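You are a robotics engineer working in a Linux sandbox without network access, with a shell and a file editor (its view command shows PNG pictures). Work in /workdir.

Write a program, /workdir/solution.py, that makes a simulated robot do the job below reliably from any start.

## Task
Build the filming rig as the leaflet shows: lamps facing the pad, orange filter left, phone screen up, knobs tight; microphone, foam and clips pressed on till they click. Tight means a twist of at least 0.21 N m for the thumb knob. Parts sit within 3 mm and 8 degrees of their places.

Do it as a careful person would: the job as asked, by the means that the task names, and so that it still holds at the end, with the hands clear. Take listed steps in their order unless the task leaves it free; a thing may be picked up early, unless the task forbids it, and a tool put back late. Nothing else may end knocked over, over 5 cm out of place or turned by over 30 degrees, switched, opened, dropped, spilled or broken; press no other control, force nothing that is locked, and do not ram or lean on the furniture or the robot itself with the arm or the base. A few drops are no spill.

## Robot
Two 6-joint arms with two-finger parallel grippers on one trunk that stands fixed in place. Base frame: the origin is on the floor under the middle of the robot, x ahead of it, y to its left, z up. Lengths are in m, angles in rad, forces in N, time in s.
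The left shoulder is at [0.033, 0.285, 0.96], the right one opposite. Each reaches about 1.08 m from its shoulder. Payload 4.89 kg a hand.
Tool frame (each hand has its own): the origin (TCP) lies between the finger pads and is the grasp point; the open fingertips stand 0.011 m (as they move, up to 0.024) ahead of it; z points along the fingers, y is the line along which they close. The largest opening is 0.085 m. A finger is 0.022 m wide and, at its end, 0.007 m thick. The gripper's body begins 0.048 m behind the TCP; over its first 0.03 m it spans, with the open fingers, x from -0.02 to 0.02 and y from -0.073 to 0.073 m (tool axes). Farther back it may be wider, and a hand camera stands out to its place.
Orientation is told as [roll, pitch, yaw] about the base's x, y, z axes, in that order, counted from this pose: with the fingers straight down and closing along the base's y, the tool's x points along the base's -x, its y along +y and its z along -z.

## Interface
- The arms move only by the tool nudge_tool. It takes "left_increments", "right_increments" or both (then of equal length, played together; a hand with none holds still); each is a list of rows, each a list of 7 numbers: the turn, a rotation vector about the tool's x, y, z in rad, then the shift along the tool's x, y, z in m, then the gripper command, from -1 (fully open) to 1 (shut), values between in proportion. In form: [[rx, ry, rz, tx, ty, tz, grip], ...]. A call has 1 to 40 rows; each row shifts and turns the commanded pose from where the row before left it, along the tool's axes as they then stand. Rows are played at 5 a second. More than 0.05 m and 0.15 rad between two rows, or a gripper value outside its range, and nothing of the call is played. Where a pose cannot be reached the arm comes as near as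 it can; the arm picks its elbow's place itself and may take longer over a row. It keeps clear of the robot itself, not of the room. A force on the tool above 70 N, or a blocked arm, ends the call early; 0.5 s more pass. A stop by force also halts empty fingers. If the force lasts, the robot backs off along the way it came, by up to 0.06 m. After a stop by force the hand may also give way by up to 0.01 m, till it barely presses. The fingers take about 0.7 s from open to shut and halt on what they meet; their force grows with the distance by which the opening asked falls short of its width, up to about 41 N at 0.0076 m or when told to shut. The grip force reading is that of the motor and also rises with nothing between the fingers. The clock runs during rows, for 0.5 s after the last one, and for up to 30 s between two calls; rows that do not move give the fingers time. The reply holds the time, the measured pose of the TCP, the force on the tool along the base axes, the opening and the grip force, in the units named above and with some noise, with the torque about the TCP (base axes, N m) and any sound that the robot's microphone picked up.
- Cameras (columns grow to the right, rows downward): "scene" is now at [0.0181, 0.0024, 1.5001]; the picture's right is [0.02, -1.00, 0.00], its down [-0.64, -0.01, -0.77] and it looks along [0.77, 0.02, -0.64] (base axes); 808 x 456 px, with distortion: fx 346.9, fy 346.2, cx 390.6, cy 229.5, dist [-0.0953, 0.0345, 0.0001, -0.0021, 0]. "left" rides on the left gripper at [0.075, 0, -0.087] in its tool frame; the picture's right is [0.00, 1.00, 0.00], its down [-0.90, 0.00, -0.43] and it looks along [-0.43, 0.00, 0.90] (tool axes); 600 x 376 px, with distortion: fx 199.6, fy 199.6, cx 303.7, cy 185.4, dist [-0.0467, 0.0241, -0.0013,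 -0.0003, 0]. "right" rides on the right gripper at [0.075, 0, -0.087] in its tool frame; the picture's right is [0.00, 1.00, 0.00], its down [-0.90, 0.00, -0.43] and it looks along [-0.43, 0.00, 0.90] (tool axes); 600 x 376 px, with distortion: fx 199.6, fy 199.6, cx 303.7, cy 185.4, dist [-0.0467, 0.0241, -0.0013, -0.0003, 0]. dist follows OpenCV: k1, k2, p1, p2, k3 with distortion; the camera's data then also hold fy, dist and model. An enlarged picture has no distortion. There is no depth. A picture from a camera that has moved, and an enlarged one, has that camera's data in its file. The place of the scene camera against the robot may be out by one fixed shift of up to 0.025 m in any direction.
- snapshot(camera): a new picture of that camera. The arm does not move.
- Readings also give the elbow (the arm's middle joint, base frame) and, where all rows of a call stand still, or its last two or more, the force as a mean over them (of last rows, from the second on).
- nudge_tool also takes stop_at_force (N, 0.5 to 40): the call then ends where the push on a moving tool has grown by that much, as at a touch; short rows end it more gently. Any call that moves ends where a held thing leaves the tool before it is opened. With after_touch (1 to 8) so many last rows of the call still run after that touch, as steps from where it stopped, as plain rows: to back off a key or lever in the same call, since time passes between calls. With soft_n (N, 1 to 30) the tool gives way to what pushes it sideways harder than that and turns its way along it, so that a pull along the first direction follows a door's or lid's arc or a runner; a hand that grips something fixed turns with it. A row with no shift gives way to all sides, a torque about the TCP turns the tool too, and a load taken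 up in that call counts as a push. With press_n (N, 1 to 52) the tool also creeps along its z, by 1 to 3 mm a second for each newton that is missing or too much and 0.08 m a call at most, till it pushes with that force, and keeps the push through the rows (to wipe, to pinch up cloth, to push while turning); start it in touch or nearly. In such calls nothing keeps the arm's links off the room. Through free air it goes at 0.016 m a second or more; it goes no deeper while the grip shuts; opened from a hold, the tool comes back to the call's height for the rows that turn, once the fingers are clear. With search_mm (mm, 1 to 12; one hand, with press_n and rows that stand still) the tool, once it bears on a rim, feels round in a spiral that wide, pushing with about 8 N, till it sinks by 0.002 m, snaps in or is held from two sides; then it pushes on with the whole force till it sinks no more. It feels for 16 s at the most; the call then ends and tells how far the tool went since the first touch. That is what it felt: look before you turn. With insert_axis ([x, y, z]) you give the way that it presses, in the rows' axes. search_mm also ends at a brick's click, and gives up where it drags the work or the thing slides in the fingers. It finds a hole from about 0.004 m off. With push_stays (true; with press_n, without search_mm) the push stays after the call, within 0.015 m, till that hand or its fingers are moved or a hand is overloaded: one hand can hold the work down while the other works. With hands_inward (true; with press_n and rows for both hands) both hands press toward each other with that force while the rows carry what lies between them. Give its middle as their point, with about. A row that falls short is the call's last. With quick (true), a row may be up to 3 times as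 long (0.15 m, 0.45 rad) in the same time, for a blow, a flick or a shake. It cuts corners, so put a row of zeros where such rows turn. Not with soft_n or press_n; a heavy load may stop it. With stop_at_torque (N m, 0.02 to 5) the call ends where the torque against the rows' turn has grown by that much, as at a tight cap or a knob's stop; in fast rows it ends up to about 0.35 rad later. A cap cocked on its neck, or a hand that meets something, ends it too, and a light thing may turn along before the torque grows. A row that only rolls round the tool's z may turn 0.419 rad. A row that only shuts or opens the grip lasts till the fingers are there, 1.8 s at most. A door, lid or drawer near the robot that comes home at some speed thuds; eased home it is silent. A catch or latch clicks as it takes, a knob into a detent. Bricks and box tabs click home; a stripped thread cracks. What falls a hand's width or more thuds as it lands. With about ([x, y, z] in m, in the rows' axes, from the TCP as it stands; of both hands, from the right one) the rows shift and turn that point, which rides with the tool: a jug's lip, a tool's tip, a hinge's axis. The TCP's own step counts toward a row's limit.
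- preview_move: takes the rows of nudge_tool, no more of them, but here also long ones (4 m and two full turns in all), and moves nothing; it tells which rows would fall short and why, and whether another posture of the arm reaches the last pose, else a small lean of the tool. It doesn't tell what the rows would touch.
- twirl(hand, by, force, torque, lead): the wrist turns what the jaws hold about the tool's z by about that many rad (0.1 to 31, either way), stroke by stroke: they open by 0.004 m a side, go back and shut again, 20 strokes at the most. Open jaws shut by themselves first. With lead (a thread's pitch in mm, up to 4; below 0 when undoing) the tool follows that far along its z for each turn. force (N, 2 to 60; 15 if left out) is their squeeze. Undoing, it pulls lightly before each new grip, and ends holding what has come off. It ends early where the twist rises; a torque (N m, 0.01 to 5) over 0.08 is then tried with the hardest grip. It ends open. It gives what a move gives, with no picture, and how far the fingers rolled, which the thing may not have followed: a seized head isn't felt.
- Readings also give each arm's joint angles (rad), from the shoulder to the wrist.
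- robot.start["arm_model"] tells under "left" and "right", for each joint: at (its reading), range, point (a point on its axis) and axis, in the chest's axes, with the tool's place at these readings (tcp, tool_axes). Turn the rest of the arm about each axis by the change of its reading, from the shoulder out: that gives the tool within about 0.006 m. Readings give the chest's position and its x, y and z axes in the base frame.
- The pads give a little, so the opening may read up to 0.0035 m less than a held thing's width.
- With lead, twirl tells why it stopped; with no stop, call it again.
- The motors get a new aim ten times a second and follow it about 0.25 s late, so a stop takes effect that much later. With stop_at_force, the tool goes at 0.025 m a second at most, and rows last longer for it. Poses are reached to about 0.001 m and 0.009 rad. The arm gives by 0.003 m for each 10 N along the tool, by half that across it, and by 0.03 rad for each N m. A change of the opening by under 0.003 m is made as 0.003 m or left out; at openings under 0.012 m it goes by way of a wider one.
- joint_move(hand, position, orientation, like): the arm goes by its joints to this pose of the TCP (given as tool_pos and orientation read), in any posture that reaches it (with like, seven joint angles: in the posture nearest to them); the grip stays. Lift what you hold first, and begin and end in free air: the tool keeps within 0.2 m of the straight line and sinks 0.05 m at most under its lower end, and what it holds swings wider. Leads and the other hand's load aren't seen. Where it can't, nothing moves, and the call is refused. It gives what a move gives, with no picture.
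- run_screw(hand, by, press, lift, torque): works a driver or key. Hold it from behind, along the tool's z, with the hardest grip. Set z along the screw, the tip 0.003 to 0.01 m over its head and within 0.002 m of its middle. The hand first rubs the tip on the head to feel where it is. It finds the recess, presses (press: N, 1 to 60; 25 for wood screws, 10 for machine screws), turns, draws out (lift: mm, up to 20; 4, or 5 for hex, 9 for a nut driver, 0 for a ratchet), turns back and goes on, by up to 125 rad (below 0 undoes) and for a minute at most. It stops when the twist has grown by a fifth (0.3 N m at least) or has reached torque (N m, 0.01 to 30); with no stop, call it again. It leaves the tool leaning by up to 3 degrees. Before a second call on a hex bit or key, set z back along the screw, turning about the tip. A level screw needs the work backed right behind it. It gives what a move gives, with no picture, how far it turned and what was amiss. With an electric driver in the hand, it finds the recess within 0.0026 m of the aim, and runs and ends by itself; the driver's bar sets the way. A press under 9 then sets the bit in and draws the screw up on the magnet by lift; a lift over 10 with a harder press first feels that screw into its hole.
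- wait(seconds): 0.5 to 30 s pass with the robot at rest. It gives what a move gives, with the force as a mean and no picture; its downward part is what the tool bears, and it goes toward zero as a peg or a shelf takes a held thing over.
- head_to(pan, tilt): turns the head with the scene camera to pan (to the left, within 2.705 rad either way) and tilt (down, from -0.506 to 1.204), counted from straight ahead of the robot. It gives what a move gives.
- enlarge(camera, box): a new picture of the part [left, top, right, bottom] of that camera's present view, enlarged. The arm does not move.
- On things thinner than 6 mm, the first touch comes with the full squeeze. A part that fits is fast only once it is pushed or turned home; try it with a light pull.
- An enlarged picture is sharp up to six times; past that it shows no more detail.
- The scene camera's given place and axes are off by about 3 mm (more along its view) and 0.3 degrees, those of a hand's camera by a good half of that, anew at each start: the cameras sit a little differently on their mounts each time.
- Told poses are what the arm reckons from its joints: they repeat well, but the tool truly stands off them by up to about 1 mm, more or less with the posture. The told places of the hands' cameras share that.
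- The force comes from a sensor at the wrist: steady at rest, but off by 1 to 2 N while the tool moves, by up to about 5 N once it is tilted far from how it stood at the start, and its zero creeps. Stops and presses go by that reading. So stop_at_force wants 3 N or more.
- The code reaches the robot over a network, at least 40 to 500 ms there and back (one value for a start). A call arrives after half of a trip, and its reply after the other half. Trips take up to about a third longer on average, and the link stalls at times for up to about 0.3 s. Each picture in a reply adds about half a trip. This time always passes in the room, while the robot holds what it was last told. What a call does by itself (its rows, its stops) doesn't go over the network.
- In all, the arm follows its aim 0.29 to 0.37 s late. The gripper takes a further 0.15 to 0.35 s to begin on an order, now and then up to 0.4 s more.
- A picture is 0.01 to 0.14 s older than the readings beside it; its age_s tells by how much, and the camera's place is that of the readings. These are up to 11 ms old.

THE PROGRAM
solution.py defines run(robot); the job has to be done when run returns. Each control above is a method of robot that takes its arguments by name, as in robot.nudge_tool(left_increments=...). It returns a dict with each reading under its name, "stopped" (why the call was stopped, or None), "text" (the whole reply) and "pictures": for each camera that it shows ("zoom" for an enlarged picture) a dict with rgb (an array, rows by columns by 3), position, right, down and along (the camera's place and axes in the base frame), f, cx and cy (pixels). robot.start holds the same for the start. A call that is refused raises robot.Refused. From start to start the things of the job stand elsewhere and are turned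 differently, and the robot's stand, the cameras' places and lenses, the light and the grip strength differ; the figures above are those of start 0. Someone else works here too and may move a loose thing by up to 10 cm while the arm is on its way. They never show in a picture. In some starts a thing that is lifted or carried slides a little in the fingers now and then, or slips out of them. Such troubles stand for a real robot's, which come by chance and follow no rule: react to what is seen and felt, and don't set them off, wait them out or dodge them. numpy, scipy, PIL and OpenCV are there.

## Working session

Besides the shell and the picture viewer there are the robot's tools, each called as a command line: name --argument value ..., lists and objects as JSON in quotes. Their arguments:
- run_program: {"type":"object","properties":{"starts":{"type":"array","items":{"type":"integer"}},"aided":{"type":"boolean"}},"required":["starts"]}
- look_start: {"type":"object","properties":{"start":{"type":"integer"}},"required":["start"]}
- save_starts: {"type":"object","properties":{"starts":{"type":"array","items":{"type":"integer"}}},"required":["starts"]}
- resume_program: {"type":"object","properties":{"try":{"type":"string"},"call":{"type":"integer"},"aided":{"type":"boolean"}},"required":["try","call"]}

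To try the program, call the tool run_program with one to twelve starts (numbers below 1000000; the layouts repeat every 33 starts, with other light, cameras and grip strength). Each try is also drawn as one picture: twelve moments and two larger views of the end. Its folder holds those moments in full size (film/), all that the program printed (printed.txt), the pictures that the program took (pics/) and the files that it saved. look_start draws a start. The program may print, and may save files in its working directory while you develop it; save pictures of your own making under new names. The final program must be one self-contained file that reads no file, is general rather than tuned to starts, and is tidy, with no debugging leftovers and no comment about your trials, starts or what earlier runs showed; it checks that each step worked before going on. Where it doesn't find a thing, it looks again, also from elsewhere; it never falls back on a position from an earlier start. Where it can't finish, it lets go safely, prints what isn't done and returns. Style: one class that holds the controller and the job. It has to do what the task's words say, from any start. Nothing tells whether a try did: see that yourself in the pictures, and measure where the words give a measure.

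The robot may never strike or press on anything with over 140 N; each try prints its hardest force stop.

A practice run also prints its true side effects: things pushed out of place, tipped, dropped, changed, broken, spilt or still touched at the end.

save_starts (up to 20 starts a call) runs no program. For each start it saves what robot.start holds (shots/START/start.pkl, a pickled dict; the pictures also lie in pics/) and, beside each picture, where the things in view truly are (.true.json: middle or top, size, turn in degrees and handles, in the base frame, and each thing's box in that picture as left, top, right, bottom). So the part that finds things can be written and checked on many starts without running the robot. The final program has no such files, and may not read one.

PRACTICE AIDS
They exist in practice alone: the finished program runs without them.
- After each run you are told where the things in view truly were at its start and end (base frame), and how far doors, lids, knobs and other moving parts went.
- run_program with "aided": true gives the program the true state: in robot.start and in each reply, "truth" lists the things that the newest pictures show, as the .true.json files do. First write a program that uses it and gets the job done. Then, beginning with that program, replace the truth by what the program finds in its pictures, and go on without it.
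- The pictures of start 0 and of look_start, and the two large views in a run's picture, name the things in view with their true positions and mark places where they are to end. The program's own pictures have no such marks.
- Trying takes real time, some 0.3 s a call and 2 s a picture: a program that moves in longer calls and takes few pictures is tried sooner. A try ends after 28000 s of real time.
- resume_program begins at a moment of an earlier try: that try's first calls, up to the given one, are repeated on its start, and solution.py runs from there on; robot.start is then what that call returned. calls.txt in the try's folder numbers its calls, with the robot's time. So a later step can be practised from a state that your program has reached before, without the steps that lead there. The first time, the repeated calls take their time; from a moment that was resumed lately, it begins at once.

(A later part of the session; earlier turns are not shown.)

```bash
cd /workdir && cat src/n_plan.py; sed -n 1,250p src/o_act.py
```

```text
    # ------------------------------------------------------------ planning

    def jaw_room(self, hand, thing, T, tools, gap):
        """How near the hand, that far open, comes to anything on its way to these grips on a part at that pose."""
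        poses = np.concatenate([tools @ pose(-back * Z) for back in (0, 0.012, 0.025, APPROACH)])
        obstacles = self.obstacles(thing) + [Record(shape=thing.shape, pose=T)]
        return self.clearance(hand, poses, hand_balls(min(gap, FULL_OPEN)), obstacles, 5 * MM).reshape(4, -1).min(0)

    def crowding(self, hand, thing, state, tools, width):
        """What the nearness of other things adds to the cost of these grips."""
        poses = np.concatenate([shifted(tools, way) for way in state.ways])
        shut = self.clearance(hand, poses, hand_balls(width), self.obstacles(thing), 5 * MM).reshape(len(state.ways), -1).min(0)
        narrow, wide = (self.jaw_room(hand, thing, state.pose, tools, width + 2 * margin) for margin in (state.margin, 7 * MM))
        above = self.clearance(hand, shifted(tools, 0.2 * Z), hand_balls(width), [], passing=True)
        reached = (reach_room(hand.name, tools @ pose(-APPROACH * Z)) > 0.002) & (above > 0.02)
        costs = 0.25 * np.clip(1 - shut / (4 * MM), 0, 1) + 0.25 * np.clip(1 - np.minimum(wide, shut + MM) / (2 * MM), 0, 1)
        return np.where(reached & (np.minimum(shut, narrow) > 0.9 * MM), costs, np.inf)

    def parking(self, thing, ups):
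        """Poses with one of these sides up in which the part could be set down on free ground, each with what it costs."""
        grid = np.array(list(product(np.arange(self.front + 0.05, self.middle[0] + 0.14, 0.01),
                                     self.middle[1] + np.arange(-0.52, 0.53, 0.01), [TABLE])))
        size, level = min(thing.shape.radius, 0.06), np.ones(len(grid), bool)
        for tray in self.fixtures[:2]:
            inside = (tray.shape.high - np.abs(place(inv(tray.pose), grid)))[:, :2].min(1)
            grid[inside > 0, 2], level = MAT, level & (np.abs(inside) > 0.8 * size + 0.005)
        points = np.vstack([place(other.pose, np.vstack([other.shape.edge, other.shape.skin])) for other in self.obstacles(thing)])
        crowd = cKDTree(points[points[:, 2] > MAT + 0.5 * MM, :2])
        room = crowd.query(grid[:, :2])[0] - size
        level &= (np.abs(place(inv(self.base.pose), grid)) > self.base.shape.high + size + 0.01)[:, :2].any(1)
        costs = (10 * np.clip(0.055 - room, 0, 1) + 0.5 * np.linalg.norm(grid - thing.pose[:3, 3], axis=1)
                 + 0.7 * (grid[:, 0] - self.front))
        costs[~level | (room < 0.012)] = np.inf
        turns, found = ways_to_lie(ups, thing.kind.turns, 30), []
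        while len(turns) and costs.min() < np.inf and len(found) < 7 * len(turns):
            spot = grid[costs.argmin()]
            found += [(T, costs.min()) for T in resting(thing.shape, turns, spot, spot[2])
                      if crowd.query(place(T, thing.shape.edge)[:, :2])[0].min() > 6 * MM]
            costs[np.linalg.norm((grid - spot) * [0.7, 1, 0], axis=1) < 0.1] = np.inf
        return found

    def way_out(self, thing):
        """The shifts that take a loose part into free air: up, or first out of a seat that it is partly in."""
        for spot in self.next_step():
            seat, way = self.seat(spot)
            left = seat[:3, 3] + way - thing.pose[:3, 3]
            if spot.kind == thing.kind.name and np.linalg.norm(left - way / 2) < np.linalg.norm(way) / 2 + 3 * MM:
                return [unit(way) * (left @ unit(way)), unit(way) * (left @ unit(way)) + LIFT * Z]
        return [LIFT * Z]

    def plan(self, thing, goal, way, parking=()):
        """The cheapest chain of moves that takes the part to the goal, which it enters against that way.

        Gives its cost and its first move, or None for that if there is none.
        """
        kind, hands = thing.kind, list(self.hands.values())
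        lifted = [0 * Z, LIFT * Z]
        states = [Record(pose=thing.pose, ways=[0 * Z] + self.way_out(thing), margin=3.5 * MM, extra=0.0),
                  Record(pose=goal, ways=[0 * Z, way / 2, way, way + HOVER * Z], margin=2 * MM, extra=0.0)]
        states += [Record(pose=T, ways=lifted, margin=3.5 * MM, extra=REGRIP + cost) for T, cost in parking]
        costs = np.array([[ease(hand.name, kind, state.pose, state.ways[::len(state.ways) - 1]) for state in states] for hand in hands], np.float32)
        for k, state in enumerate(states):
            if k != 1:
                costs[:, k] += headroom(kind, state.pose)
        for name, tool in thing.misses:
            unlike = np.sum(((thing.pose @ kind.grips)[..., :3, :3] - tool[:3, :3]) ** 2, (-1, -2))
            costs[list(self.hands).index(name), 0] += 0.1 + 0.5 * np.exp(-4 * unlike)
        best, checked = costs.min(2), np.zeros(costs.shape, bool)
        for _ in range(400):
            cost, moves = cheapest(best, np.array([state.extra for state in states]) + 1e-3, 1)
            open_ends = [(h, a, b) for h, g, *ends in moves for a, b in (ends, ends[::-1]) if not checked[h, a, costs[h, a, :, g].argmin(), g]]
            if not open_ends:
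                break
            for h, a, b in open_ends:
                promise = np.where(checked[h, a], np.inf, costs[h, a] + best[h, b])
                likes, grips = np.unravel_index(np.argsort(promise, None)[:min(80, np.isfinite(promise).sum())], promise.shape)
                for width in np.unique(kind.widths[grips]):
                    like, grip = likes[kind.widths[grips] == width], grips[kind.widths[grips] == width]
                    costs[h, a, like, grip] += self.crowding(hands[h], thing, states[a], states[a].pose @ kind.grips[like, grip], width)
                checked[h, a, likes, grips], best[h, a] = True, costs[h, a].min(0)
        if open_ends or not moves:
            return np.inf, None
        h, grip, _, end = moves[0]
        take, leave = (kind.grips[costs[h, k, :, grip].argmin(), grip] for k in (0, end))
        return cost, Record(hand=hands[h], grip=take, width=kind.widths[grip], last=end == 1,
                            target=states[end].pose @ leave @ inv(take), count=len(moves))

    # ------------------------------------------------------------ taking and giving

    def widest_gap(self, hand, thing, tool, width, margins):
        """The widest opening that the surroundings allow for this grip."""
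        gaps = np.minimum(width + 2 * MM * np.array(margins), FULL_OPEN)
        rooms = np.array([self.jaw_room(hand, thing, thing.pose, tool[None], gap)[0] for gap in gaps])
        return gaps[np.argmax(rooms >= min(rooms.max(), 2.5 * MM))]

    def pick(self, thing, move):
        """Takes the part by the planned grip and lifts it. A grip that fails is less liked from then on."""
        hand, shape, soft = move.hand, thing.shape, thing.kind.name == "foam"
        tool = thing.pose @ move.grip
        thing.misses.append((hand.name, tool))
        gap = self.widest_gap(hand, thing, tool, move.width, (10, 7, 5, 3.5))
        self.clear_way(hand)
        self.set_gap(hand, gap)
        self.travel(hand, tool @ pose(-APPROACH * Z))
        view = self.shoot(hand, place(thing.pose, shape.middle), shape.radius + 0.005)
        T, support = refine(shape, thing.pose, [view], [0.002, 0.002, 0.0005, 0.01, 0.01, 0.02], self.others(thing))
        log("pick", thing.kind.name, hand.name, "gap %.1f" % (1000 * hand.gap), "support %.2f" % support, moved(thing.pose, T, shape)); show("pick", [view], [(shape, T)])  #D
        if support < 0.6 * thing.support:
            thing.hint = place(thing.pose, shape.middle)
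            raise Trouble("it is not where it was")
        thing.pose, tool = T, T @ move.grip
        hand.retreat = [tool @ pose(-APPROACH * Z)]
        self.settle(hand, hand.retreat[0], -tool[:3, 2], within=0.45 * MM)
        if not self.creep(hand, tool, 7, 0.004):
            raise Trouble("the fingers met something on their way", look=False)
        for squeeze in (move.width + MM, move.width - 0.005, move.width - 0.005) if soft else [0]:
            self.set_gap(hand, squeeze)
        if not soft and not max(move.width - 0.007, 0.002) < self.opening(hand) < move.width + 0.002:
            self.set_gap(hand, gap)
            raise Trouble("the fingers did not close on it", look=False)
        hand.retreat = [shifted(hand.aim, way) for way in self.way_out(thing)]
        hand.load, hand.hold, hand.width = thing, inv(move.grip), self.opening(hand)
        if not self.play(hand, path([hand.aim] + hand.retreat, 0.005), stop_at_force=20):
            self.play(hand, line(hand.aim, tool, 0.003))
            self.release(hand)
            raise Trouble("it is stuck", look=False)
        hand.retreat, thing.misses, thing.clicked = [], thing.misses[:-1], False
        self.measure_hold(hand)

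    def measure_hold(self, hand):
        """Finds how the part sits in the hand, which is in free air. It may have slid and turned between the pads."""
        self.check_grip(hand)
        shape, soft = hand.load.shape, hand.load.kind.name == "foam"
        if soft:
            across = hand.hold[1, :3]
            shape = make_shape([(shape.corners + np.outer(shape.corners @ across, across) * (self.opening(hand) / 0.03 - 1), "red")])
        view = self.shoot(hand, place(hand.aim @ hand.hold, shape.middle), shape.radius + 0.012, past_load=False)
        known, pads = view.tool @ hand.hold, view.tool @ pose((tip_reach(hand.width) - 0.006) * Z)

        def fitted(T, sigma):
            return refine(shape, T, [view], sigma, (), pads[:3, :3], place(inv(T), pads[:3, 3]))

        T, support = fitted(known, [0.0012, 0.0005, 0.0012, 0.012, 0.02, 0.012])
        seen = [support]  #D
        for spread, enough in (([0.004, 0, 0.004, 0.03, 0.1, 0], 0.93), ([0.012, 0.001, 0.012, 0.15, 0.5, 0.15], 0.65)):
            if support < enough:
                fits = [fitted(guess, [0.0015, 0.0005, 0.0015, 0.03, 0.04, 0.02])
                        for guess in (T, *wander(shape, known, [view], pads, spread))]
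                T, support = max([(T, support + 0.07)] + fits, key=lambda fit: fit[1])
                seen += [fit[1] for fit in fits]  #D
        log("hold", np.array([support] + seen), moved(hand.hold, inv(view.tool) @ T, shape), "open %.1f" % (1000 * self.opening(hand))); show("hold", [view], [(shape, T)])  #D
        if soft and support < 0.7:
            self.set_gap(hand, 0)
            self.check_grip(hand)
        hand.hold, hand.width = inv(view.tool) @ T, self.opening(hand)

    def check_grip(self, hand):
        """If the fingers have met, notes that the part is gone and has to be looked for around here."""
        if self.opening(hand) < 1.5 * MM:
            hand.load.pose, hand.load.hint, hand.load = None, place(hand.aim @ hand.hold, hand.load.shape.middle), None
            raise Trouble("it slipped out of the fingers")

    def release(self, hand):
        """Lets go of the part where it is and draws the hand back."""
        thing, hand.load = hand.load, None
        thing.pose, hand.retreat = self.measured(hand) @ hand.hold, [hand.aim @ pose(-APPROACH * Z)]
        self.set_gap(hand, self.widest_gap(hand, thing, hand.aim, self.opening(hand) + MM, (7, 5, 3.5, 2)))
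        self.draw_back(hand)

    def draw_back(self, hand):
        """Takes the hand back into free air the way it came."""
        stops, hand.retreat = hand.retreat, []
        if stops:
            self.play(hand, path([hand.aim] + stops, 0.004 if hand.load else 0.012))
            self.reckon(hand)

    def suits(self, hand, targets, ways):
        """Which of these poses of the held part the hand can reach, with room for itself, when shifted by each of the ways."""
        good = np.ones(len(targets), bool)
        for way in ways:
            tools = shifted(targets, way) @ inv(hand.hold)
            good &= (reach_room(hand.name, tools) > 0) & (tools[:, 2, 2] < -0.2)
            good[good] = self.clearance(hand, tools[good], hand_balls(hand.width), far=5 * MM) > 0
        return good

    def put_down(self, hand, target=None):
        """Sets the held part down in that pose or, if the hand can't, in the best other one."""
        thing = hand.load
        if target is None or not self.suits(hand, target[None], [0.5 * MM * Z, 0.015 * Z])[0]:
            options = self.parking(thing, thing.kind.stands) + [(T, cost + 3) for T, cost in self.parking(thing, thing.kind.ups)]
            targets = np.concatenate([T @ like_turns(thing.kind.turns) for T, _ in options])
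            costs = np.repeat([cost for _, cost in options], thing.kind.turns) + (targets @ inv(hand.hold))[:, 2, 2]
            order = np.argsort(costs)
            batches = (batch[self.suits(hand, batch, [0.5 * MM * Z, 0.015 * Z])] for batch in np.array_split(targets[order], len(order) // 100 + 1))
            target = next((batch[0] for batch in batches if len(batch)), None)
        if target is None:
            T = hand.aim @ hand.hold
            target = resting(thing.shape, T[None, :3, :3], place(options[0][0], thing.shape.middle), MAT)[0]
        self.travel(hand, shifted(target, 0.015 * Z) @ inv(hand.hold))
        self.measure_hold(hand)
        tool = target @ inv(hand.hold)
        self.travel(hand, shifted(tool, 0.012 * Z))
        self.creep(hand, shifted(tool, -3 * MM * Z), 4, MM)
        log("PUT", offset(self, hand, target))  #D
        self.release(hand)

    # ------------------------------------------------------------ fitting

    def relocate(self, thing, T):
        """Notes a new pose of a part, which what is built on it shares."""
        for other in self.things:
            if other.host is thing:
                self.relocate(other, T @ inv(thing.pose) @ other.pose)
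        thing.pose = T

    def peek(self, hand, tool, host, point, radius):
        """Measures the host around that point, looking past the held part from two sides with the tool turned as given."""
        around = (point - place(tool @ hand.hold, hand.load.shape.middle)) * [1, 1, 0]
        offsets = np.array(list(product(*[np.arange(-3, 4) * 0.018] * 2, (0.012, 0.03, 0.055))))
        poses = shifted(np.tile(tool, (len(offsets), 1, 1)), around + offsets)
        poses = poses[reach_room(hand.name, poses) > 0.002]
        poses = poses[self.clearance(hand, poses, self.outline(hand)) > 7 * MM]
        others, sigma = self.others(host), np.array([0.002, 0.002, 0.001, 0.006, 0.006, 0.01])
        if len(poses) > 1:
            insights = np.array([insight(host.shape, host.pose, self.imagine(hand, T, point, radius), others, point) for T in poses])
            spreads = np.linalg.inv(insights[:, None] + insights + np.diag(sigma ** -2.0))[..., [0, 1, 2], [0, 1, 2]] @ [1, 1, 0.3]
            away = np.linalg.norm(poses[:, :3, 3] - tool[:3, 3] - around, axis=1)
            costs = np.log(spreads) + 3 * (away[:, None] + away) + 9 * np.eye(len(poses))
            views = []
            for T in poses[list(np.unravel_index(costs.argmin(), costs.shape))]:
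                self.travel(hand, T)
                views.append(self.shoot(hand, point, radius))
            log("  peek spread %.2f" % (1000 * np.sqrt(spreads.flat[costs.argmin()])))  #D
        else:
            views = self.look_around(hand, point, radius + 0.02, 0.22, 2, 0.3)
        T, support = refine(host.shape, host.pose, views, sigma, others, pivot=place(inv(host.pose), point))
        log("host", host.kind.name, len(views), "support %.2f" % support, "d", 1000 * (place(T @ inv(host.pose), point) - point), "r", np.degrees(rotvec(T[:3, :3] @ host.pose[:3, :3].T)), "lean", np.degrees(T[:2, 2])); show("host", views, [(host.shape, T)], others)  #D
        if support < 0.45:
            raise Trouble("the rig is not where it was")
        self.relocate(host, T)

    def seat(self, spot):
        """Where the part of that place is to end, and the way from there to where it is free."""
        host = spot.host.part.pose
        T = host @ spot.at
        if spot.posts:
            left, right = (place(post.part.pose, 0.1505 * Z) for post in spot.posts)
            T = pose((left + right) / 2, turn_onto(T[:3, 0], (right - left) * [1, 1, 0]) @ T[:3, :3])
        return T, host[:3, :3] @ spot.way

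    def best_like(self, hand, spot, like):
        """Of the part's like turns in its seat, the one nearest to the given one that suits the way it is held."""
        (seat, way), likes = self.seat(spot), like_turns(hand.load.kind.turns)
        likes = likes[self.suits(hand, seat @ likes, [unit(way) * 1.5 * MM, way, way + HOVER * Z])]
        if not len(likes):
            self.put_down(hand)
            raise Trouble("it has to be gripped anew", look=False)
        return likes[np.abs(likes - like).sum((1, 2)).argmin()]

    def line_up(self, hand, spot, like, aside):
        """Brings the held part exactly before its seat, or that far aside of it. Gives the pose that it is to reach."""
        (seat, way), corners = self.seat(spot), hand.load.shape.corners
        target = shifted(seat @ like, spot.host.part.pose[:3, :3] @ aside)
        for _ in range(4):
            hold = hand.hold
            self.travel(hand, shifted(target, way + HOVER * Z) @ inv(hold))
            self.measure_hold(hand)
            if np.abs(place(hold, corners) - place(hand.hold, corners)).max() < 3 * MM:
                break
            self.best_like(hand, spot, like)
        self.settle(hand, shifted(target, way + HOVER * Z) @ inv(hand.hold), Z, hand.hold[:3, 3])
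        return target

    def slide_in(self, hand, spot, target):
        """Moves the held part into its seat, and feels around for it if it is stopped short. Tells whether it got there."""
        way, tool = self.seat(spot)[1], target @ inv(hand.hold)

        def short():
            return ((self.measured(hand) @ hand.hold)[:3, 3] - target[:3, 3]) @ unit(way)

        hand.retreat = [shifted(tool, way), shifted(tool, way + HOVER * Z)]
        if spot.kind == "lamp":
            self.creep(hand, shifted(hand.aim, -(HOVER + 3 * MM) * Z), 4, MM)
            tool[2, 3] = hand.retreat[0][2, 3] = hand.aim[2, 3] - 0.4 * MM
            self.play(hand, hand.retreat[:1], 3)
        self.creep(hand, shifted(tool, -0.008 * unit(way)), 8 if spot.kind == "lamp" else 6, 1.3 * MM)
        log("IN", "short %.1f" % (1000 * short()), offset(self, hand, target))  #D
        if short() > spot.slack:
            self.play(hand, [], 1, press_n=10, search_mm=3, insert_axis=(-unit(way) @ hand.aim[:3, :3]).tolist())
            log("IN searched", "short %.1f" % (1000 * short()), offset(self, hand, target))  #D
        hand.retreat[0] = shifted(hand.aim, way - (short() - MM) * unit(way))
        return short() < spot.slack

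    def insert(self, hand, spot, like):
        """Guides the held part into its seat. Where that fails, it looks again and then tries a little to each side."""
        radius = 0.05 if spot.posts else max(0.05, hand.load.shape.high[:2].max() + 0.02)
        for number, aside in enumerate(1.3 * MM * np.array([0 * Z, 0 * Z, X, -X, Y, -Y])):
            like = self.best_like(hand, spot, like)
            seat, way = self.seat(spot)
            marks = [(post.part, place(post.part.pose, 0.16 * Z)) for post in spot.posts] or [(spot.host.part, seat[:3, 3] + way[2] * Z)]
            for mark, point in marks if number in (0, 1, 4) else []:
                self.peek(hand, shifted(seat @ like, way + HOVER * Z) @ inv(hand.hold), mark, point, radius)
            if self.slide_in(hand, spot, self.line_up(hand, spot, like, aside)):
                return
            self.draw_back(hand)
        self.put_down(hand)
        raise Trouble("it does not go in", look=False)

    def push(self, hand, force):
        """Presses straight down with that force, and eases off again."""
        self.creep(hand, shifted(hand.aim, -force * 0.7 * MM * Z), force, MM)
        log("PUSHED", force, self.reading(hand, "ft_force"))  #D
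        self.play(hand, line(hand.aim, self.measured(hand), 0.003))

    def press_home(self, hand, thing, force):
        """Presses on the top of a part that stands in its seat, with the shut fingers."""
        top = place(thing.pose, thing.shape.high * Z)
        tools = np.array([pose(top, rot(yaw * Z) @ rot(tilt * Y) @ DOWN) @ pose(-tip_reach(0) * Z - 0.008 * np.sign(tilt) * X)
                          for tilt in np.radians([0, 15, -15, 30, -30, 45, -45]) for yaw in np.radians(np.arange(0, 360, 30))])
        tools = tools[reach_room(hand.name, shifted(tools, 0.015 * Z)) > 0.002]
        tools = tools[self.clearance(hand, tools, hand_balls(0), self.obstacles(thing)) > MM]
        if not len(tools):
            raise Trouble("the fingers can't get at it")
        self.set_gap(hand, 0)
        self.travel(hand, shifted(tools[0], 0.015 * Z))
        self.creep(hand, shifted(tools[0], -0.005 * Z), 5, 1.3 * MM)
        self.push(hand, force)
        self.play(hand, line(hand.aim, shifted(tools[0], 0.03 * Z), 0.01))

    def stroke(self, hand, knob):
        """The longest turn that the hand can give the knob with little tilt, as tool poses around its rim's middle."""
        rim, best = pose(place(knob.pose, KNOB_RIM)), []
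        for tilt in np.radians([0, 10, -10, 20, -20, 30, -30, 40, -40, 50, -50]):
            grip = pose(turn=rot(tilt * Y) @ DOWN) @ pose((6 * MM - tip_reach(0.032)) * Z)
            poses = np.array([pose(turn=rot(-yaw * Z)) @ grip for yaw in np.arange(0, 4 * np.pi, STROKE_STEP)])
            free = np.min([reach_room(hand.name, rim @ poses @ pose(-back * Z)) for back in (0, APPROACH)], 0) > 0.004
```

```bash
cd /workdir && sed -n 250,490p src/o_act.py
```

```text
            free = np.min([reach_room(hand.name, rim @ poses @ pose(-back * Z)) for back in (0, APPROACH)], 0) > 0.004
            free &= self.clearance(hand, rim @ poses, hand_balls(KNOB_GAP), self.obstacles(knob)) > MM
            ends = np.flatnonzero(np.r_[True, ~free, True])
            longest = np.diff(ends).argmax()
            arc = poses[ends[longest]:ends[longest + 1] - 1]
            if len(arc) > len(best) and len(best) < 14:
                best = arc[max(0, len(arc) // 2 - 15):][:31]
        return best

    def twist(self, hand, knob):
        """The torque on the tool about the knob's axis."""
        lever = self.measured(hand)[:3, 3] - knob.pose[:3, 3]
        return (self.reading(hand, "ft_torque") + np.cross(lever, self.reading(hand, "ft_force")))[2]

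    def tighten(self, knob):
        """Runs a knob that sits on its stud down stroke by stroke, and turns it on in small steps till it is tight."""
        hand, arc = max(((hand, self.stroke(hand, knob)) for hand in self.hands.values()),
                        key=lambda pair: len(pair[1]) and min(len(pair[1]), 14) - 5 * pair[1][0][2, 2] + 0.01 * len(pair[1]))
        if len(arc) < 5:
            raise Trouble("the hand has no room to turn it")
        log("stroke", hand.name, len(arc), np.degrees(angle(arc[0][:3, 2], -Z)))  #D
        self.clear_way(hand)
        self.set_gap(hand, KNOB_GAP)
        self.travel(hand, pose(place(knob.pose, KNOB_RIM)) @ arc[0] @ pose(-APPROACH * Z))
        turned, seen, snug = 0.0, -np.inf, False
        while turned < 3 * THREAD:
            if turned > seen + 6:
                view, seen = self.shoot(hand, place(knob.pose, knob.shape.middle), 0.025), turned
                T, support = refine(knob.shape, knob.pose, [view], [0.001, 0.001, 0.002, 0.005, 0.005, 1e-4], self.others(knob))
                log("knob", "turned %.1f support %.2f" % (turned, support), moved(knob.pose, T, knob.shape), 1000 * T[:3, 3]); show("knob", [view], [(knob.shape, T)])  #D
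                if support < 0.5:
                    raise Trouble("it is not on its stud")
                knob.pose = T
            poses, done = pose(place(knob.pose, KNOB_RIM)) @ arc, 0
            hand.retreat = [poses[0] @ pose(-APPROACH * Z)]
            self.settle(hand, poses[0], -poses[0][:3, 2], within=0.6 * MM)
            idle = self.twist(hand, knob)
            self.set_gap(hand, 0)
            if not snug:
                snug = not self.play(hand, poses[1:], stop_at_torque=0.12)
                done = np.abs(poses - hand.aim).max((1, 2)).argmin()
            twists = [0.0]
            while snug and done < len(arc) - 1 and min(twists[-2:]) < TIGHT and twists[-1] < 1.3 * TIGHT and len(twists) < 40:
                step = np.clip(TIGHT - twists[-1], 0.02, 0.08)
                axis = pose(knob.pose[:3, 3])
                self.play(hand, [axis @ pose(turn=rot(-step * Z)) @ inv(axis) @ hand.aim], 3)
                twists.append(self.twist(hand, knob) - idle)
                done += step / STROKE_STEP
                snug = len(twists) < 6 or max(twists) > 0.09
            log("  stroke", "done %.1f" % done, snug, np.array(twists), "open %.1f" % (1000 * self.opening(hand)))  #D
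            hand.retreat = [hand.aim @ pose(-APPROACH * Z)]
            self.set_gap(hand, KNOB_GAP)
            if twists[-1] >= TIGHT:
                return self.draw_back(hand)
            turned += done * STROKE_STEP
            knob.pose = shifted(knob.pose, -done * STROKE_STEP * LEAD * Z * (not snug))
            self.play(hand, poses[int(done):0:-1], 0)
        raise Trouble("it does not get tight")

    def misfit(self, spot, thing, T):
        """How far a part at that pose is shifted and turned from its seat."""
        seat, middle = self.seat(spot)[0], thing.shape.middle * Z
        turn = np.linalg.norm(rotvec((inv(seat @ like_turns(thing.kind.turns)) @ T)[:, :3, :3]), axis=1).min()
        shift = place(T, middle) - place(seat, middle)
        shift[2] -= np.clip(shift[2], -THREAD * LEAD, 0) * (spot.kind == "knob")
        return shift, angle(T[:3, 2], seat[:3, 2]) if thing.kind.turns == ROUND else turn

    def in_seat(self, thing, spot, views):
        """Whether the views show the part in its seat."""
        T, support = refine(thing.shape, thing.pose, views, [0.001, 0.001, 0.002, 0.02, 0.02, 0.02], self.others(thing))
        shift, turn = self.misfit(spot, thing, T)
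        log("RESULT", spot.name, len(views), "%.2f" % support, 1000 * shift, "%.1f deg" % np.degrees(turn)); show("result", views, [(thing.shape, T)], self.others(thing))  #D
        if support > 0.45:
            self.relocate(thing, T)
        return support > 0.45 and np.linalg.norm(shift) < 2.6 * MM and turn < np.radians(6)

    def confirm(self, thing, spot, views):
        """Whether the part sits in its place; if the views leave a doubt, it is looked at closely."""
        if self.in_seat(thing, spot, views):
            return True
        host, point, radius = spot.host.part, place(thing.pose, thing.shape.middle), thing.shape.radius
        views = self.look_around(self.nearest_hand(point), point, radius + 0.03, max(0.19, 2 * radius), 3)
        T, support = refine(host.shape, host.pose, views, [0.002, 0.002, 0.001, 0.006, 0.006, 0.01], self.others(host))
        if support > 0.45:
            self.relocate(host, T)
        return self.in_seat(thing, spot, views)

    def fit(self, hand, spot, like):
        """Puts the held part into its place."""
        thing, clicks = hand.load, self.clicks
        self.insert(hand, spot, like)
        if spot.kind in CLICKING and self.clicks == clicks:
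            self.set_gap(hand, 0)
            self.push(hand, 24)
        self.release(hand)
        self.secure(hand, thing, spot, clicks)

    def secure(self, hand, thing, spot, clicks):
        """Presses a part that stands in its seat till there is one more click, if it is to click, and checks how it sits."""
        if spot.kind in CLICKING and not thing.clicked:
            for force in (28, 34, 40):
                if self.clicks == clicks:
                    self.press_home(hand, thing, force)
            if self.clicks == clicks:
                raise Trouble("it gives no click", look=False)
            thing.pose[:3, 3], thing.clicked = self.seat(spot)[0][:3, 3], True
        point = place(thing.pose, thing.shape.middle)
        in_sight = angle(point - (hand.aim @ hand.mount)[:3, 3], hand.aim[:3, 2]) < 0.7
        if not self.confirm(thing, spot, [self.shoot(hand, point, thing.shape.radius + 0.02)] if in_sight else []):
            raise Trouble("it does not sit in its place", look=False)
        thing.host, spot.part, spot.fast = spot.host.part, thing, spot.kind != "knob"

    # ------------------------------------------------------------ the job

    def holder(self, thing):
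        return next((hand for hand in self.hands.values() if hand.load is thing), None)

    def choose(self, spots):
        """The next of these places to fill, with the part for it; mishaps step through the other choices."""
        things = [thing for thing in self.loose() if thing.kind.name in [spot.kind for spot in spots]]
        costs = {}
        for (i, thing), (j, spot) in product(enumerate(things), enumerate(spots)):
            if thing.kind.name == spot.kind and thing.pose is not None:
                seat, way = self.seat(spot)
                there = self.holder(thing).aim if self.holder(thing) else thing.pose
                distance = np.linalg.norm(seat[:3, 3] - there[:3, 3])
                costs[i, j] = distance + (-9 if self.holder(thing) or distance < 0.01 else min(self.plan(thing, seat, way)[0], 3))
        if not costs:
            raise Trouble("its part can't be found")
        order = sorted(costs, key=lambda pair: 1.01 * costs[pair] + costs.get((1 - pair[0], 1 - pair[1]), 0) * (costs[pair] > 0))
        i, j = order[self.mishaps // 2 % len(order) * (costs[order[0]] > 0)]
        return things[i], spots[j]

    def set_aside(self, thing):
        """Moves a loose part that is in the way to free ground."""
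        self.inspect(thing)
        up = max(all_ups(thing.kind), key=lambda way: thing.pose[2, :3] @ way)
        options = [option for option in self.parking(thing, [up]) if np.linalg.norm((option[0] - thing.pose)[:3, 3]) > 0.06]
        for target, _ in sorted(options, key=lambda option: option[1])[:40]:
            move = self.plan(thing, target, LIFT * Z)[1]
            if move:
                self.pick(thing, move)
                return self.put_down(move.hand, move.target)
        raise Trouble("another part is in the way")

    def neighbours(self, thing, T, within):
        """The other loose parts that come that near to a part at that pose, the nearest first."""
        points = place(T, np.vstack([thing.shape.edge, thing.shape.skin]))
        gaps = [(gap_to(other.shape, other.pose, points, 0.0).min(), other) for other in self.loose()
                if other is not thing and other.pose is not None and not self.holder(other)]
        return [other for gap, other in sorted(gaps, key=lambda pair: pair[0]) if gap < within]

    def bring(self, thing, spot):
        """Takes a part to its place, by way of regrips where it needs them."""
        for hand in self.hands.values():
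            if hand.load is thing:
                self.measure_hold(hand)
                return self.fit(hand, spot, np.eye(4))
            if hand.load:
                self.put_down(hand)
        for _ in range(6):
            self.inspect(thing)
            (seat, way), (shift, turn) = self.seat(spot), self.misfit(spot, thing, thing.pose)
            if np.linalg.norm(shift) < spot.slack + 0.6 * MM and turn < 0.1 and self.mishaps % 3 < 2:
                return self.secure(self.nearest_hand(seat[:3, 3]), thing, spot, self.clicks)
            crowd = self.neighbours(thing, seat, 4 * MM)
            cost, move = self.plan(thing, seat, way)
            if cost > 2 and not crowd:
                cost, move = self.plan(thing, seat, way, self.parking(thing, thing.kind.stands))
            if move is None or crowd:
                crowd += self.neighbours(thing, thing.pose, 0.04) + self.neighbours(thing, seat, 0.04)
                if not crowd:
                    raise Trouble("no grip serves", look=False)
                self.set_aside(crowd[0])
                continue
            log("PLAN", spot.name, "%.2f" % cost, move.hand.name, move.count, "tilt", np.degrees([angle((T @ move.grip)[:3, 2], -Z) for T in (thing.pose, move.target)]), "w", 1000 * move.width)  #D
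            self.pick(thing, move)
            if move.last:
                return self.fit(move.hand, spot, inv(seat) @ move.target)
            self.put_down(move.hand, move.target)
        raise Trouble("it can't be stood up")

    def next_step(self):
        """The first step of the leaflet that is not done; empty if all are."""
        return next((step for step in self.steps if not all(spot.fast for spot in step)), [])

    def advance(self):
        """Takes the job one part further. Tells whether the rig is built and checked."""
        for hand in self.hands.values():
            self.draw_back(hand)
        if self.stale:
            self.take_stock()
        step = self.next_step()
        knobs = [spot for spot in step if spot.part and not spot.fast]
        if not step:
            self.check_rig()
            self.stale = bool(self.next_step())
            return not self.stale
        if knobs:
            self.tighten(knobs[0].part)
            knobs[0].fast = True
        else:
            self.bring(*self.choose([spot for spot in step if spot.part is None]))
        return False

    def build(self):
        """Works through the leaflet as far as it gets, takes the hands away and tells what is left undone."""
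        built, reason = False, "the parts do not stay in their places"
        for _ in range(60):
            if checkpoint(self, (self.next_step() or [Record(kind="end")])[0].kind): raise SystemExit  #D
            try:
                built, self.mishaps = self.advance(), 0
            except (Trouble, self.robot.Refused) as trouble:
                log("TROUBLE", trouble)  #D
                self.mishaps, reason = self.mishaps + 1, str(trouble)
                self.stale |= getattr(trouble, "look", True) or self.mishaps % 3 == 0
            if built or self.mishaps == 9:
                break
        for hand in self.hands.values():
            try:
                self.draw_back(hand)
                if hand.load:
                    self.put_down(hand)
                self.follow(hand, PARKED[hand.name])
            except (Trouble, self.robot.Refused) as trouble:
                print(f"The {hand.name} hand stays where it is, as {trouble}.")
        undone = [spot.name for step in self.steps for spot in step if not spot.fast] or ["the last check"]
        print("The rig is built." if built else f"Not done, as {reason}: {', '.join(undone)}.")


def run(robot):
    RigBuilder(robot).build()
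```

```bash
cd /workdir && cat src/c_vision.py src/d_arm.py
```

```text
# ---------------------------------------------------------------- pictures

def project(view, points):
    """Pixels and depths of points in an undistorted view."""
    local = (points - view.pose[:3, 3]) @ view.pose[:3, :3]
    depth = np.maximum(local[..., 2], 1e-3)
    return local[..., :2] / depth[..., None] * view.f + view.centre, depth


def in_frame(view, pixels, border=2):
    height, width = view.rgb.shape[:2]
    inside = (pixels > border) & (pixels + border < np.array([width - 1, height - 1], np.float32))
    return inside[..., 0] & inside[..., 1]


def unblocked(view, points, others):
    """Which points none of the other things, given as (shape, pose), hide."""
    eye, free = view.pose[:3, 3], np.ones(len(points), bool)
    if not len(points):
        return free
    middle = points.mean(0)
    spread, sight = np.linalg.norm(points - middle, axis=1).max(), eye - middle
    for shape, T in list(others) + view.blockers:
        offset = place(T, shape.middle) - middle
        if np.linalg.norm(offset - sight * np.clip(offset @ sight / (sight @ sight), 0, 1)) < shape.radius + spread:
            back = inv(T)
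            free &= ~hidden(shape, place(back, points), place(back, eye), -0.2 * MM)
    return free


def visible_edges(shape, T, view, others=(), most=None):
    """Indices of the edge samples that the view shows."""
    eye = place(inv(T), view.pose[:3, 3])
    sight = unit(eye - shape.edge)
    front1, front2 = np.sum(sight * shape.face1, 1), np.sum(sight * shape.face2, 1)
    shown = np.where(shape.sharp, np.maximum(front1, front2) > 0.02, front1 * front2 < 0)
    index = np.flatnonzero(shown & (np.abs(np.sum(sight * shape.tangent, 1)) < 0.97))
    index = index[in_frame(view, project(view, place(T, shape.edge[index]))[0], 4)]
    if most and len(index) > most:
        index = index[np.linspace(0, len(index) - 1, most).astype(int)]
    index = index[~hidden(shape, shape.probe[index], eye)]
    return index[unblocked(view, place(T, shape.edge[index]), others)]


def edge_profiles(shape, T, view, reach, others):
    """Looks across each model edge that the view shows, that far, for sharp edges in the picture; soft shadows count little.

    Gives the edges' points, their directions across, and for each step of one grain that way an edge's strength and exact offset.
    """
    index = visible_edges(shape, T, view, others, 400)
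    if len(index) < 3:
        return []
    points, tangents = place(T, shape.edge[index]), shape.tangent[index] @ T[:3, :3].T
    normals, (pixels, depth) = unit(np.cross(points - view.pose[:3, 3], tangents)), project(view, points)
    grain = depth / view.f
    across, along = (project(view, points + grain[:, None] * way)[0] - pixels for way in (normals, tangents))
    count = int(reach / np.median(grain)) + 10
    steps = np.arange(-count, count + 1)
    grid = pixels[:, None] + steps[:, None] * across[:, None]
    levels = sum(cv2.remap(view.sharp, (grid + slide * unit(along)[:, None]).astype(np.float32), None, cv2.INTER_LINEAR,
                           borderMode=cv2.BORDER_REPLICATE)
                 for slide in np.linspace(-1, 1, 4) * max(2, 0.8 * MM / np.median(grain)))
    change = np.gradient(levels, axis=1)
    slope = np.linalg.norm(change, axis=2)
    contrast = (slope - np.linalg.norm(cv2.GaussianBlur(change, (17, 1), 4), axis=2)) / levels.mean(2)
    before, after = np.roll(slope, 1, 1), np.roll(slope, -1, 1)
    strength = np.sqrt(np.clip((contrast - 0.004) / 0.03, 0, 1)) * ((slope >= before) & (slope > after) & (np.abs(steps) < count - 3))
    offset = steps + 0.5 * (after - before) / np.maximum(2 * slope - before - after, 1e-3)
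    return [Record(points=points, normals=normals, grain=grain, weight=shape.weight[index], strength=strength,
                   offset=offset * grain[:, None])]


def moved_by(T, move, pivot):
    """The pose after a shift and a turn about the pivot, given as six numbers."""
    return pose(pivot + move[:3], rot(move[3:])) @ shifted(T, -pivot)


def vote(profiles, pivot, spread):
    """The move that brings most model edges onto edges of the pictures; the spread's columns span the likely moves."""
    random, best = np.random.default_rng(3), np.zeros((1, 6))
    for blur, scale, tries, count in ((0.7 * MM, 1.2, 2000, 12), (0.45 * MM, 0.35, 100, 5), (0.3 * MM, 0.12, 100, 1)):
        moves = np.vstack([best, np.repeat(best, tries, 0) + scale * random.normal(size=(tries * len(best), 6))])
        scores = -0.006 * sum(p.weight.sum() for p in profiles) * np.sum(moves ** 2, 1)
        for p in profiles:
            width, size = max(blur / np.median(p.grain), 0.8), p.strength.shape[1]
            fits = np.minimum(2.5 * width * cv2.GaussianBlur(p.strength, (2 * int(3 * width) + 1, 1), width), 1)
            J = np.c_[p.normals, np.cross(p.points - pivot, p.normals)] @ spread / p.grain[:, None]
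            cells = np.clip(moves.astype(np.float32) @ J.T.astype(np.float32) + size / 2, 0, size - 1).astype(np.int32)
            scores += fits.take(cells + size * np.arange(len(J), dtype=np.int32)) @ p.weight.astype(np.float32)
        best = moves[np.argsort(-scores)[:count]]
    return spread @ best[0]


def refine(shape, T, views, sigma, others=(), axes=np.eye(3), pivot=None):
    """Fits the pose to the edges in the views; sigma is its freedom (three shifts, three turns about the pivot, in axes).

    Gives the pose and the share of the model's edges that the pictures confirm.
    """
    prior, pivot = T, shape.middle if pivot is None else pivot
    spread = np.kron(np.eye(2), axes) * sigma
    stiffness = np.linalg.inv(spread @ spread.T)
    for number, reach in enumerate((3 * max(sigma[:3]), 1.2 * MM, 0.7 * MM, 0.5 * MM)):
        profiles = [p for view in views for p in edge_profiles(shape, T, view, reach, others)]
        if sum(len(p.points) for p in profiles) < 8:
            return T, 0.0
        if not number:
            T = moved_by(T, vote(profiles, place(T, pivot), spread), place(T, pivot))
            continue
        for p in profiles:
            picks = (p.strength * np.exp(-0.7 * (p.offset / np.maximum(reach, 2 * p.grain[:, None])) ** 2)).argmax(1)
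            p.offset, p.strength = (values[np.arange(len(picks)), picks] for values in (p.offset, p.strength))
        points, normals, grain, weight, strength, offset = map(np.concatenate, zip(*[vars(p).values() for p in profiles]))
        middle, noise, move = place(T, pivot), np.hypot(0.15 * MM, 0.5 * grain), np.zeros(6)
        J = np.c_[normals, np.cross(points - middle, normals)]
        drift = np.r_[middle - place(prior, pivot), rotvec(T[:3, :3] @ prior[:3, :3].T)]
        for _ in range(4):
            trust = weight * strength / (1 + ((offset - J @ move) / np.maximum(0.4 * reach, noise)) ** 2) ** 2 / (4 * noise) ** 2
            move = np.linalg.solve(J.T @ (J * trust[:, None]) + stiffness, J.T @ (trust * offset) - stiffness @ drift)
        T = moved_by(T, move, middle)
    return T, np.sum(weight * strength * (np.abs(offset - J @ move) < 3 * noise)) / weight.sum()


def insight(shape, T, view, others, pivot):
    """How firmly the edges near the pivot that a view would show pin the pose down (shifts, then turns about the pivot)."""
    index = visible_edges(shape, T, view, others)
    points = place(T, shape.edge[index])
    rays = points - view.pose[:3, 3]
    normals = unit(np.cross(rays, shape.tangent[index] @ T[:3, :3].T))
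    noise = np.linalg.norm(rays, axis=1) / 80 * np.hypot(1, np.linalg.norm(points - pivot, axis=1) / 0.04)
    J = np.c_[normals, np.cross(points - pivot, normals)] * (shape.weight[index] / noise)[:, None]
    return J.T @ J


def tone_maps(level):
    """How well each pixel fits each of the TONES: 50 for a good fit, -50 for none."""
    def within(value, low, high, blur):
        return np.clip(np.minimum(value - low, high - value) / blur, -1, 1)

    red, blue = (np.log((level[..., k] - 10) / (level[..., 1] - 10)) for k in (0, 2))
    light = level.max(2) - 20
    light /= max(np.percentile(light, 80), 120)
    grey = np.minimum(within(red, -0.3, 0.16, 0.06), within(blue, -0.1, 0.4, 0.06))
    cool = np.minimum(within(blue - red, 0.02, 0.7, 0.1), within(light, 0.25, 9, 0.15))
    ripple = cv2.blur(np.abs(level[..., 1] / cv2.GaussianBlur(level[..., 1], (0, 0), 2) - 1), (5, 5))
    smooth = np.maximum(within(cv2.erode(ripple, np.ones((7, 7))), -9, 0.012, 0.005), -0.5)
    fits = {
        "red": (within(red, 0.36, 9, 0.12), within(blue, -0.35, 9, 0.1)),
        "orange": (within(red, 0.33, 1.1, 0.1), within(blue, -9, -0.55, 0.15)),
        "yellow": (within(red + blue, -9, -0.22, 0.15), within(red, -0.12, 0.33, 0.06)),
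        "green": (within(red, -9, -0.22, 0.12), within(blue, -9, 0.0, 0.06)),
        "blue": (within(red, -9, -0.36, 0.12), within(blue, 0.05, 9, 0.06)),
        "white": (within(red - blue, -0.15, 0.14, 0.08), within(red, -0.1, 0.1, 0.06), 0.6 * within(light, 0.4, 9, 0.4)),
        "dark": (grey, np.maximum(within(light, -9, 0.7, 0.3), -0.3), smooth),
        "black": (grey, within(light, -9, 0.42, 0.25)),
        "hole": (2 * within(light, -9, 0.2, 0.12),),
        "slate": (cool,),
        "felt": (cool,),
        "brass": (within(red - blue, 0.15, 9, 0.15),),
        "steel": (0.3 * within(red - blue, -0.3, 0.35, 0.1),),
    }
    return (50 * np.stack([np.min(fits[tone], 0) for tone in TONES], -1)).astype(np.int8)


def grain_map(level):
    """The direction of clear edges at each pixel, as cosine and sine of twice its angle, weighted from 0 to 1."""
    dx, dy = (cv2.Sobel(level, -1, k, 1 - k) / level.mean(2, keepdims=True) / 8 for k in (1, 0))
    xx, yy, xy = (dx * dx).sum(2), (dy * dy).sum(2), (dx * dy).sum(2)
    grain = cv2.GaussianBlur(np.dstack([yy - xx, -2 * xy]), (0, 0), 1.2)
    grain /= np.maximum(np.linalg.norm(grain, axis=2), cv2.GaussianBlur(xx + yy, (0, 0), 4) + 0.002)[..., None]
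    return grain


def make_view(picture, camera, blockers=()):
    """An undistorted picture with its camera's pose, prepared for matching."""
    level = picture["rgb"].astype(np.float32) + 20
    view = Record(rgb=picture["rgb"], pose=camera, f=float(picture["f"]), centre=np.array([picture["cx"], picture["cy"]]) - 0.5,
                  sharp=cv2.GaussianBlur(level, (0, 0), 0.7), soft=cv2.GaussianBlur(level, (0, 0), 1.5),
                  blockers=list(blockers), free=np.ones(level.shape[:2], np.uint8))
    view.tones, view.grain = tone_maps(view.sharp), grain_map(view.sharp)
    for shape, T in blockers:
        cover(view, shape.solids, T)
    return view


def copies(views):
    """The same views, to be covered apart from them."""
    return [Record(**{**vars(view), "free": view.free.copy()}) for view in views]


def cover(view, solids, T):
    """Marks the pixels that these solids account for."""
    for points in solids:
        pixels, depth = project(view, place(T, points))
        if np.sum(depth > 0.02) > 2:
            cv2.fillConvexPoly(view.free, cv2.convexHull(pixels[depth > 0.02].round().astype(np.int32)), 0)


def told_pose(picture):
    axes = np.array([picture["right"], picture["down"], picture["along"]], float).T
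    return pose(picture["position"], Rotation.from_matrix(axes).as_matrix())


# ---------------------------------------------------------------- arms and hands

SIDE = {"left": -1.0, "right": 1.0}
SHOULDER = np.array([0.06, -0.42, 0.96])
UPPER_ARM, FOREARM, OFFSET, WRIST, HAND = 0.425, 0.392, 0.134, 0.1, 0.242
FULL_OPEN = 0.085


def joints_of(hand, T):
    """Elbow-up joint angles for tool poses, and the wrist's distance from the shoulder."""
    mirror = np.array([1, SIDE[hand], 1])
    x, z = T[..., :3, 0] * mirror, T[..., :3, 2] * mirror
    wrist = T[..., :3, 3] * mirror - SHOULDER - HAND * z
    q1 = np.arctan2(wrist[..., 1], wrist[..., 0]) - np.arcsin(np.minimum(OFFSET / np.hypot(wrist[..., 0], wrist[..., 1]), 1))
    out = np.stack([np.cos(q1), np.sin(q1), 0 * q1], -1)
    inward = np.cross(Z, out)
    link = unit(np.cross(z, inward))
    end = wrist - WRIST * link
    ahead, up = np.sum(end * out, -1), end[..., 2]
    stretch = np.hypot(ahead, up)
    q3 = np.arccos(np.clip((stretch ** 2 - UPPER_ARM ** 2 - FOREARM ** 2) / (2 * UPPER_ARM * FOREARM), -1, 1))
    q2 = np.arctan2(ahead, up) - np.arctan2(FOREARM * np.sin(q3), UPPER_ARM + FOREARM * np.cos(q3))
    q4 = q2 + q3 + np.pi / 2 - np.arctan2(np.sum(link * out, -1), link[..., 2])
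    q6 = np.arctan2(np.sum(np.cross(x, link) * z, -1), -np.sum(link * x, -1))
    return np.stack([q1, q2, q3, q4, angle(z, -inward), q6], -1), stretch


def arm_at(hand, q):
    """Tool poses for joint angles, and the centres of balls that cover the arm's links."""
    q1, q2, q3, q4, q5, q6 = (q[..., k, None] for k in range(6))
    out = np.concatenate([np.cos(q1), np.sin(q1), 0 * q1], -1)
    inward = np.cross(Z, out)

    def slope(a):
        return np.sin(a) * out + np.cos(a) * Z

    elbow = SHOULDER + UPPER_ARM * slope(q2)
    end = elbow + FOREARM * slope(q2 + q3)
    link = slope(q2 + q3 - q4 + np.pi / 2)
    knuckle = end + OFFSET * inward
    wrist = knuckle + WRIST * link
    z = np.sin(q5) * slope(q2 + q3 - q4 + np.pi) - np.cos(q5) * inward
    x = -np.cos(q6) * link - np.sin(q6) * np.cross(z, link)
    mirror = np.array([1, SIDE[hand], 1])
    T = np.zeros(q.shape[:-1] + (4, 4))
    T[..., :3, :] = np.stack([x * mirror, np.cross(z * mirror, x * mirror), z * mirror, (wrist + HAND * z) * mirror], -1)
    T[..., 3, 3] = 1
    balls = [end + (elbow - end) * k for k in (0, 0.15, 0.3, 0.5)] + [end - 0.02 * inward, end + 0.065 * inward]
    balls += [knuckle - 0.02 * link, knuckle + 0.04 * link, wrist - 0.02 * z, wrist + 0.04 * z]
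    return T, np.stack(balls, -2) * mirror


LINK_RADIUS = 0.056


def reach_room(hand, T):
    """How far tool poses are from the limits of the arm, in m or its like (below zero: beyond)."""
    q, stretch = joints_of(hand, T)
    return np.min([0.812 - stretch, stretch - 0.3, 0.15 * (3.0 - np.abs(q[..., 5])),
                   0.15 * (1.2 - np.abs(q[..., 4] - np.pi / 2))], 0)


def tip_reach(opening):
    """How far the fingertips stand ahead of the tool's origin."""
    return np.sqrt(0.0575 ** 2 - (opening / 2 - 0.0055) ** 2) - 0.033


def hand_balls(opening):
    """Balls (x, y, z, radius) that cover the hand; the first FINGER_BALLS are its fingertips."""
    half, tip = opening / 2 / MM, tip_reach(opening) / MM
    finger = [(x, half + y, tip - z, 0) for x, z in ((-10, 0), (0, 0), (10, 0), (-11, 2), (11, 2)) for y in (0, 7.3)]
    finger += [(x, half + 3.7, tip - z, 3.7) for x in (-7.3, 0, 7.3) for z in (4, 11, 18, 26, 33)]
    finger += [(x, half + 9.5, tip - z, 4) for x in (-3.5, 3.5) for z in (12, 21, 30)]
    inner, outer = np.array([half + 7.5, tip - 45]), np.array([half + 24, tip - 51])
    links = [(x, *(inner + k * ([13, -89] - inner)), 8) for x in (-11, 0, 11) for k in (0, 0.3, 0.6)]
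    links += [(x, *(outer + k * ([64, -70 - 0.26 * opening / MM] - outer)), 9)
              for x in (-6, 6) for k in (0, 0.25, 0.5, 0.75, 1)]
    links += [(0, half + 14, tip - 42, 9), (0, 45, -92, 14)]
    fingers = [(x, s * y, z, r) for group in (finger, links) for s in (-1, 1) for x, y, z, r in group]
    body = [(0, y, z, r) for y, z, r in ((-10, -70, 21), (10, -70, 21), (-18, -92, 28), (18, -92, 28))]
    body += [(0, 0, z, 42) for z in (-125, -150, -175)] + [(-38, y, z, 19) for y in (-8, 8) for z in (-98, -116)]
    body += [(84, 0, -106, 25), (60, 0, -118, 12)]
    return np.array(fingers + body) * MM


FINGER_BALLS = 62
HAND_MIDDLE, HAND_RADIUS = np.array([0, 0, -0.09]), 0.135


def line(A, B, step=0.02):
    """Poses on the straight way from A to B, without A."""
    shift, turn = B[:3, 3] - A[:3, 3], rotvec(B[:3, :3] @ A[:3, :3].T)
    count = int(max(np.linalg.norm(shift) / step, np.linalg.norm(turn) / (5 * step))) + 1
    return np.array([pose(A[:3, 3] + k * shift, rot(k * turn) @ A[:3, :3]) for k in np.arange(1, count + 1) / count])


def path(stops, step):
    """Poses on the straight ways from stop to stop, without the first."""
    return np.concatenate([line(A, B, step) for A, B in zip(stops, stops[1:])])


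def swing(hand, A, B):
    """Poses on the way from A to B by the joints, without A; it starts and ends gently."""
    qa, qb = joints_of(hand, A)[0], joints_of(hand, B)[0]
    probe = arm_at(hand, np.linspace(qa, qb, 21))[0]
    steps = inv(probe[:-1]) @ probe[1:]
    count = int(26 * max(np.linalg.norm(steps[:, :3, 3], axis=1).max() / 0.045,
                         np.linalg.norm(rotvec(steps[:, :3, :3]), axis=1).max() / 0.14)) + 1
    share = np.arange(1, count + 1) / count
    share -= 0.045 * np.sin(2 * np.pi * share)
    return np.concatenate([arm_at(hand, qa + share[:-1, None] * (qb - qa))[0], B[None]])


def raised(hand, T, height):
    """The pose that much higher, drawn in toward the shoulder as far as reach demands."""
    inward = unit((SHOULDER * [1, SIDE[hand], 1] - T[:3, 3]) * [1, 1, 0])
    options = np.array([shifted(T, height * Z + back * inward) for back in np.arange(0, 0.3, 0.01)])
    return options[np.argmax(reach_room(hand, options) >= min(0.004, reach_room(hand, T)))]


def gap_to(shape, T, points, radii, far=0.05):
    """The distance of each ball from a thing, counted up to far."""
    local = place(inv(T), points)
    gaps = np.linalg.norm(np.maximum(np.maximum(shape.low - local, local - shape.high), 0), axis=-1) - radii
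    near = gaps < far
    exact = depths(shape, local[near]).min(-1) - np.broadcast_to(radii, gaps.shape)[near]
    gaps[near] = np.where(exact + np.broadcast_to(radii, gaps.shape)[near] > 0, np.maximum(exact, gaps[near]), exact)
    return np.minimum(gaps, far)
```

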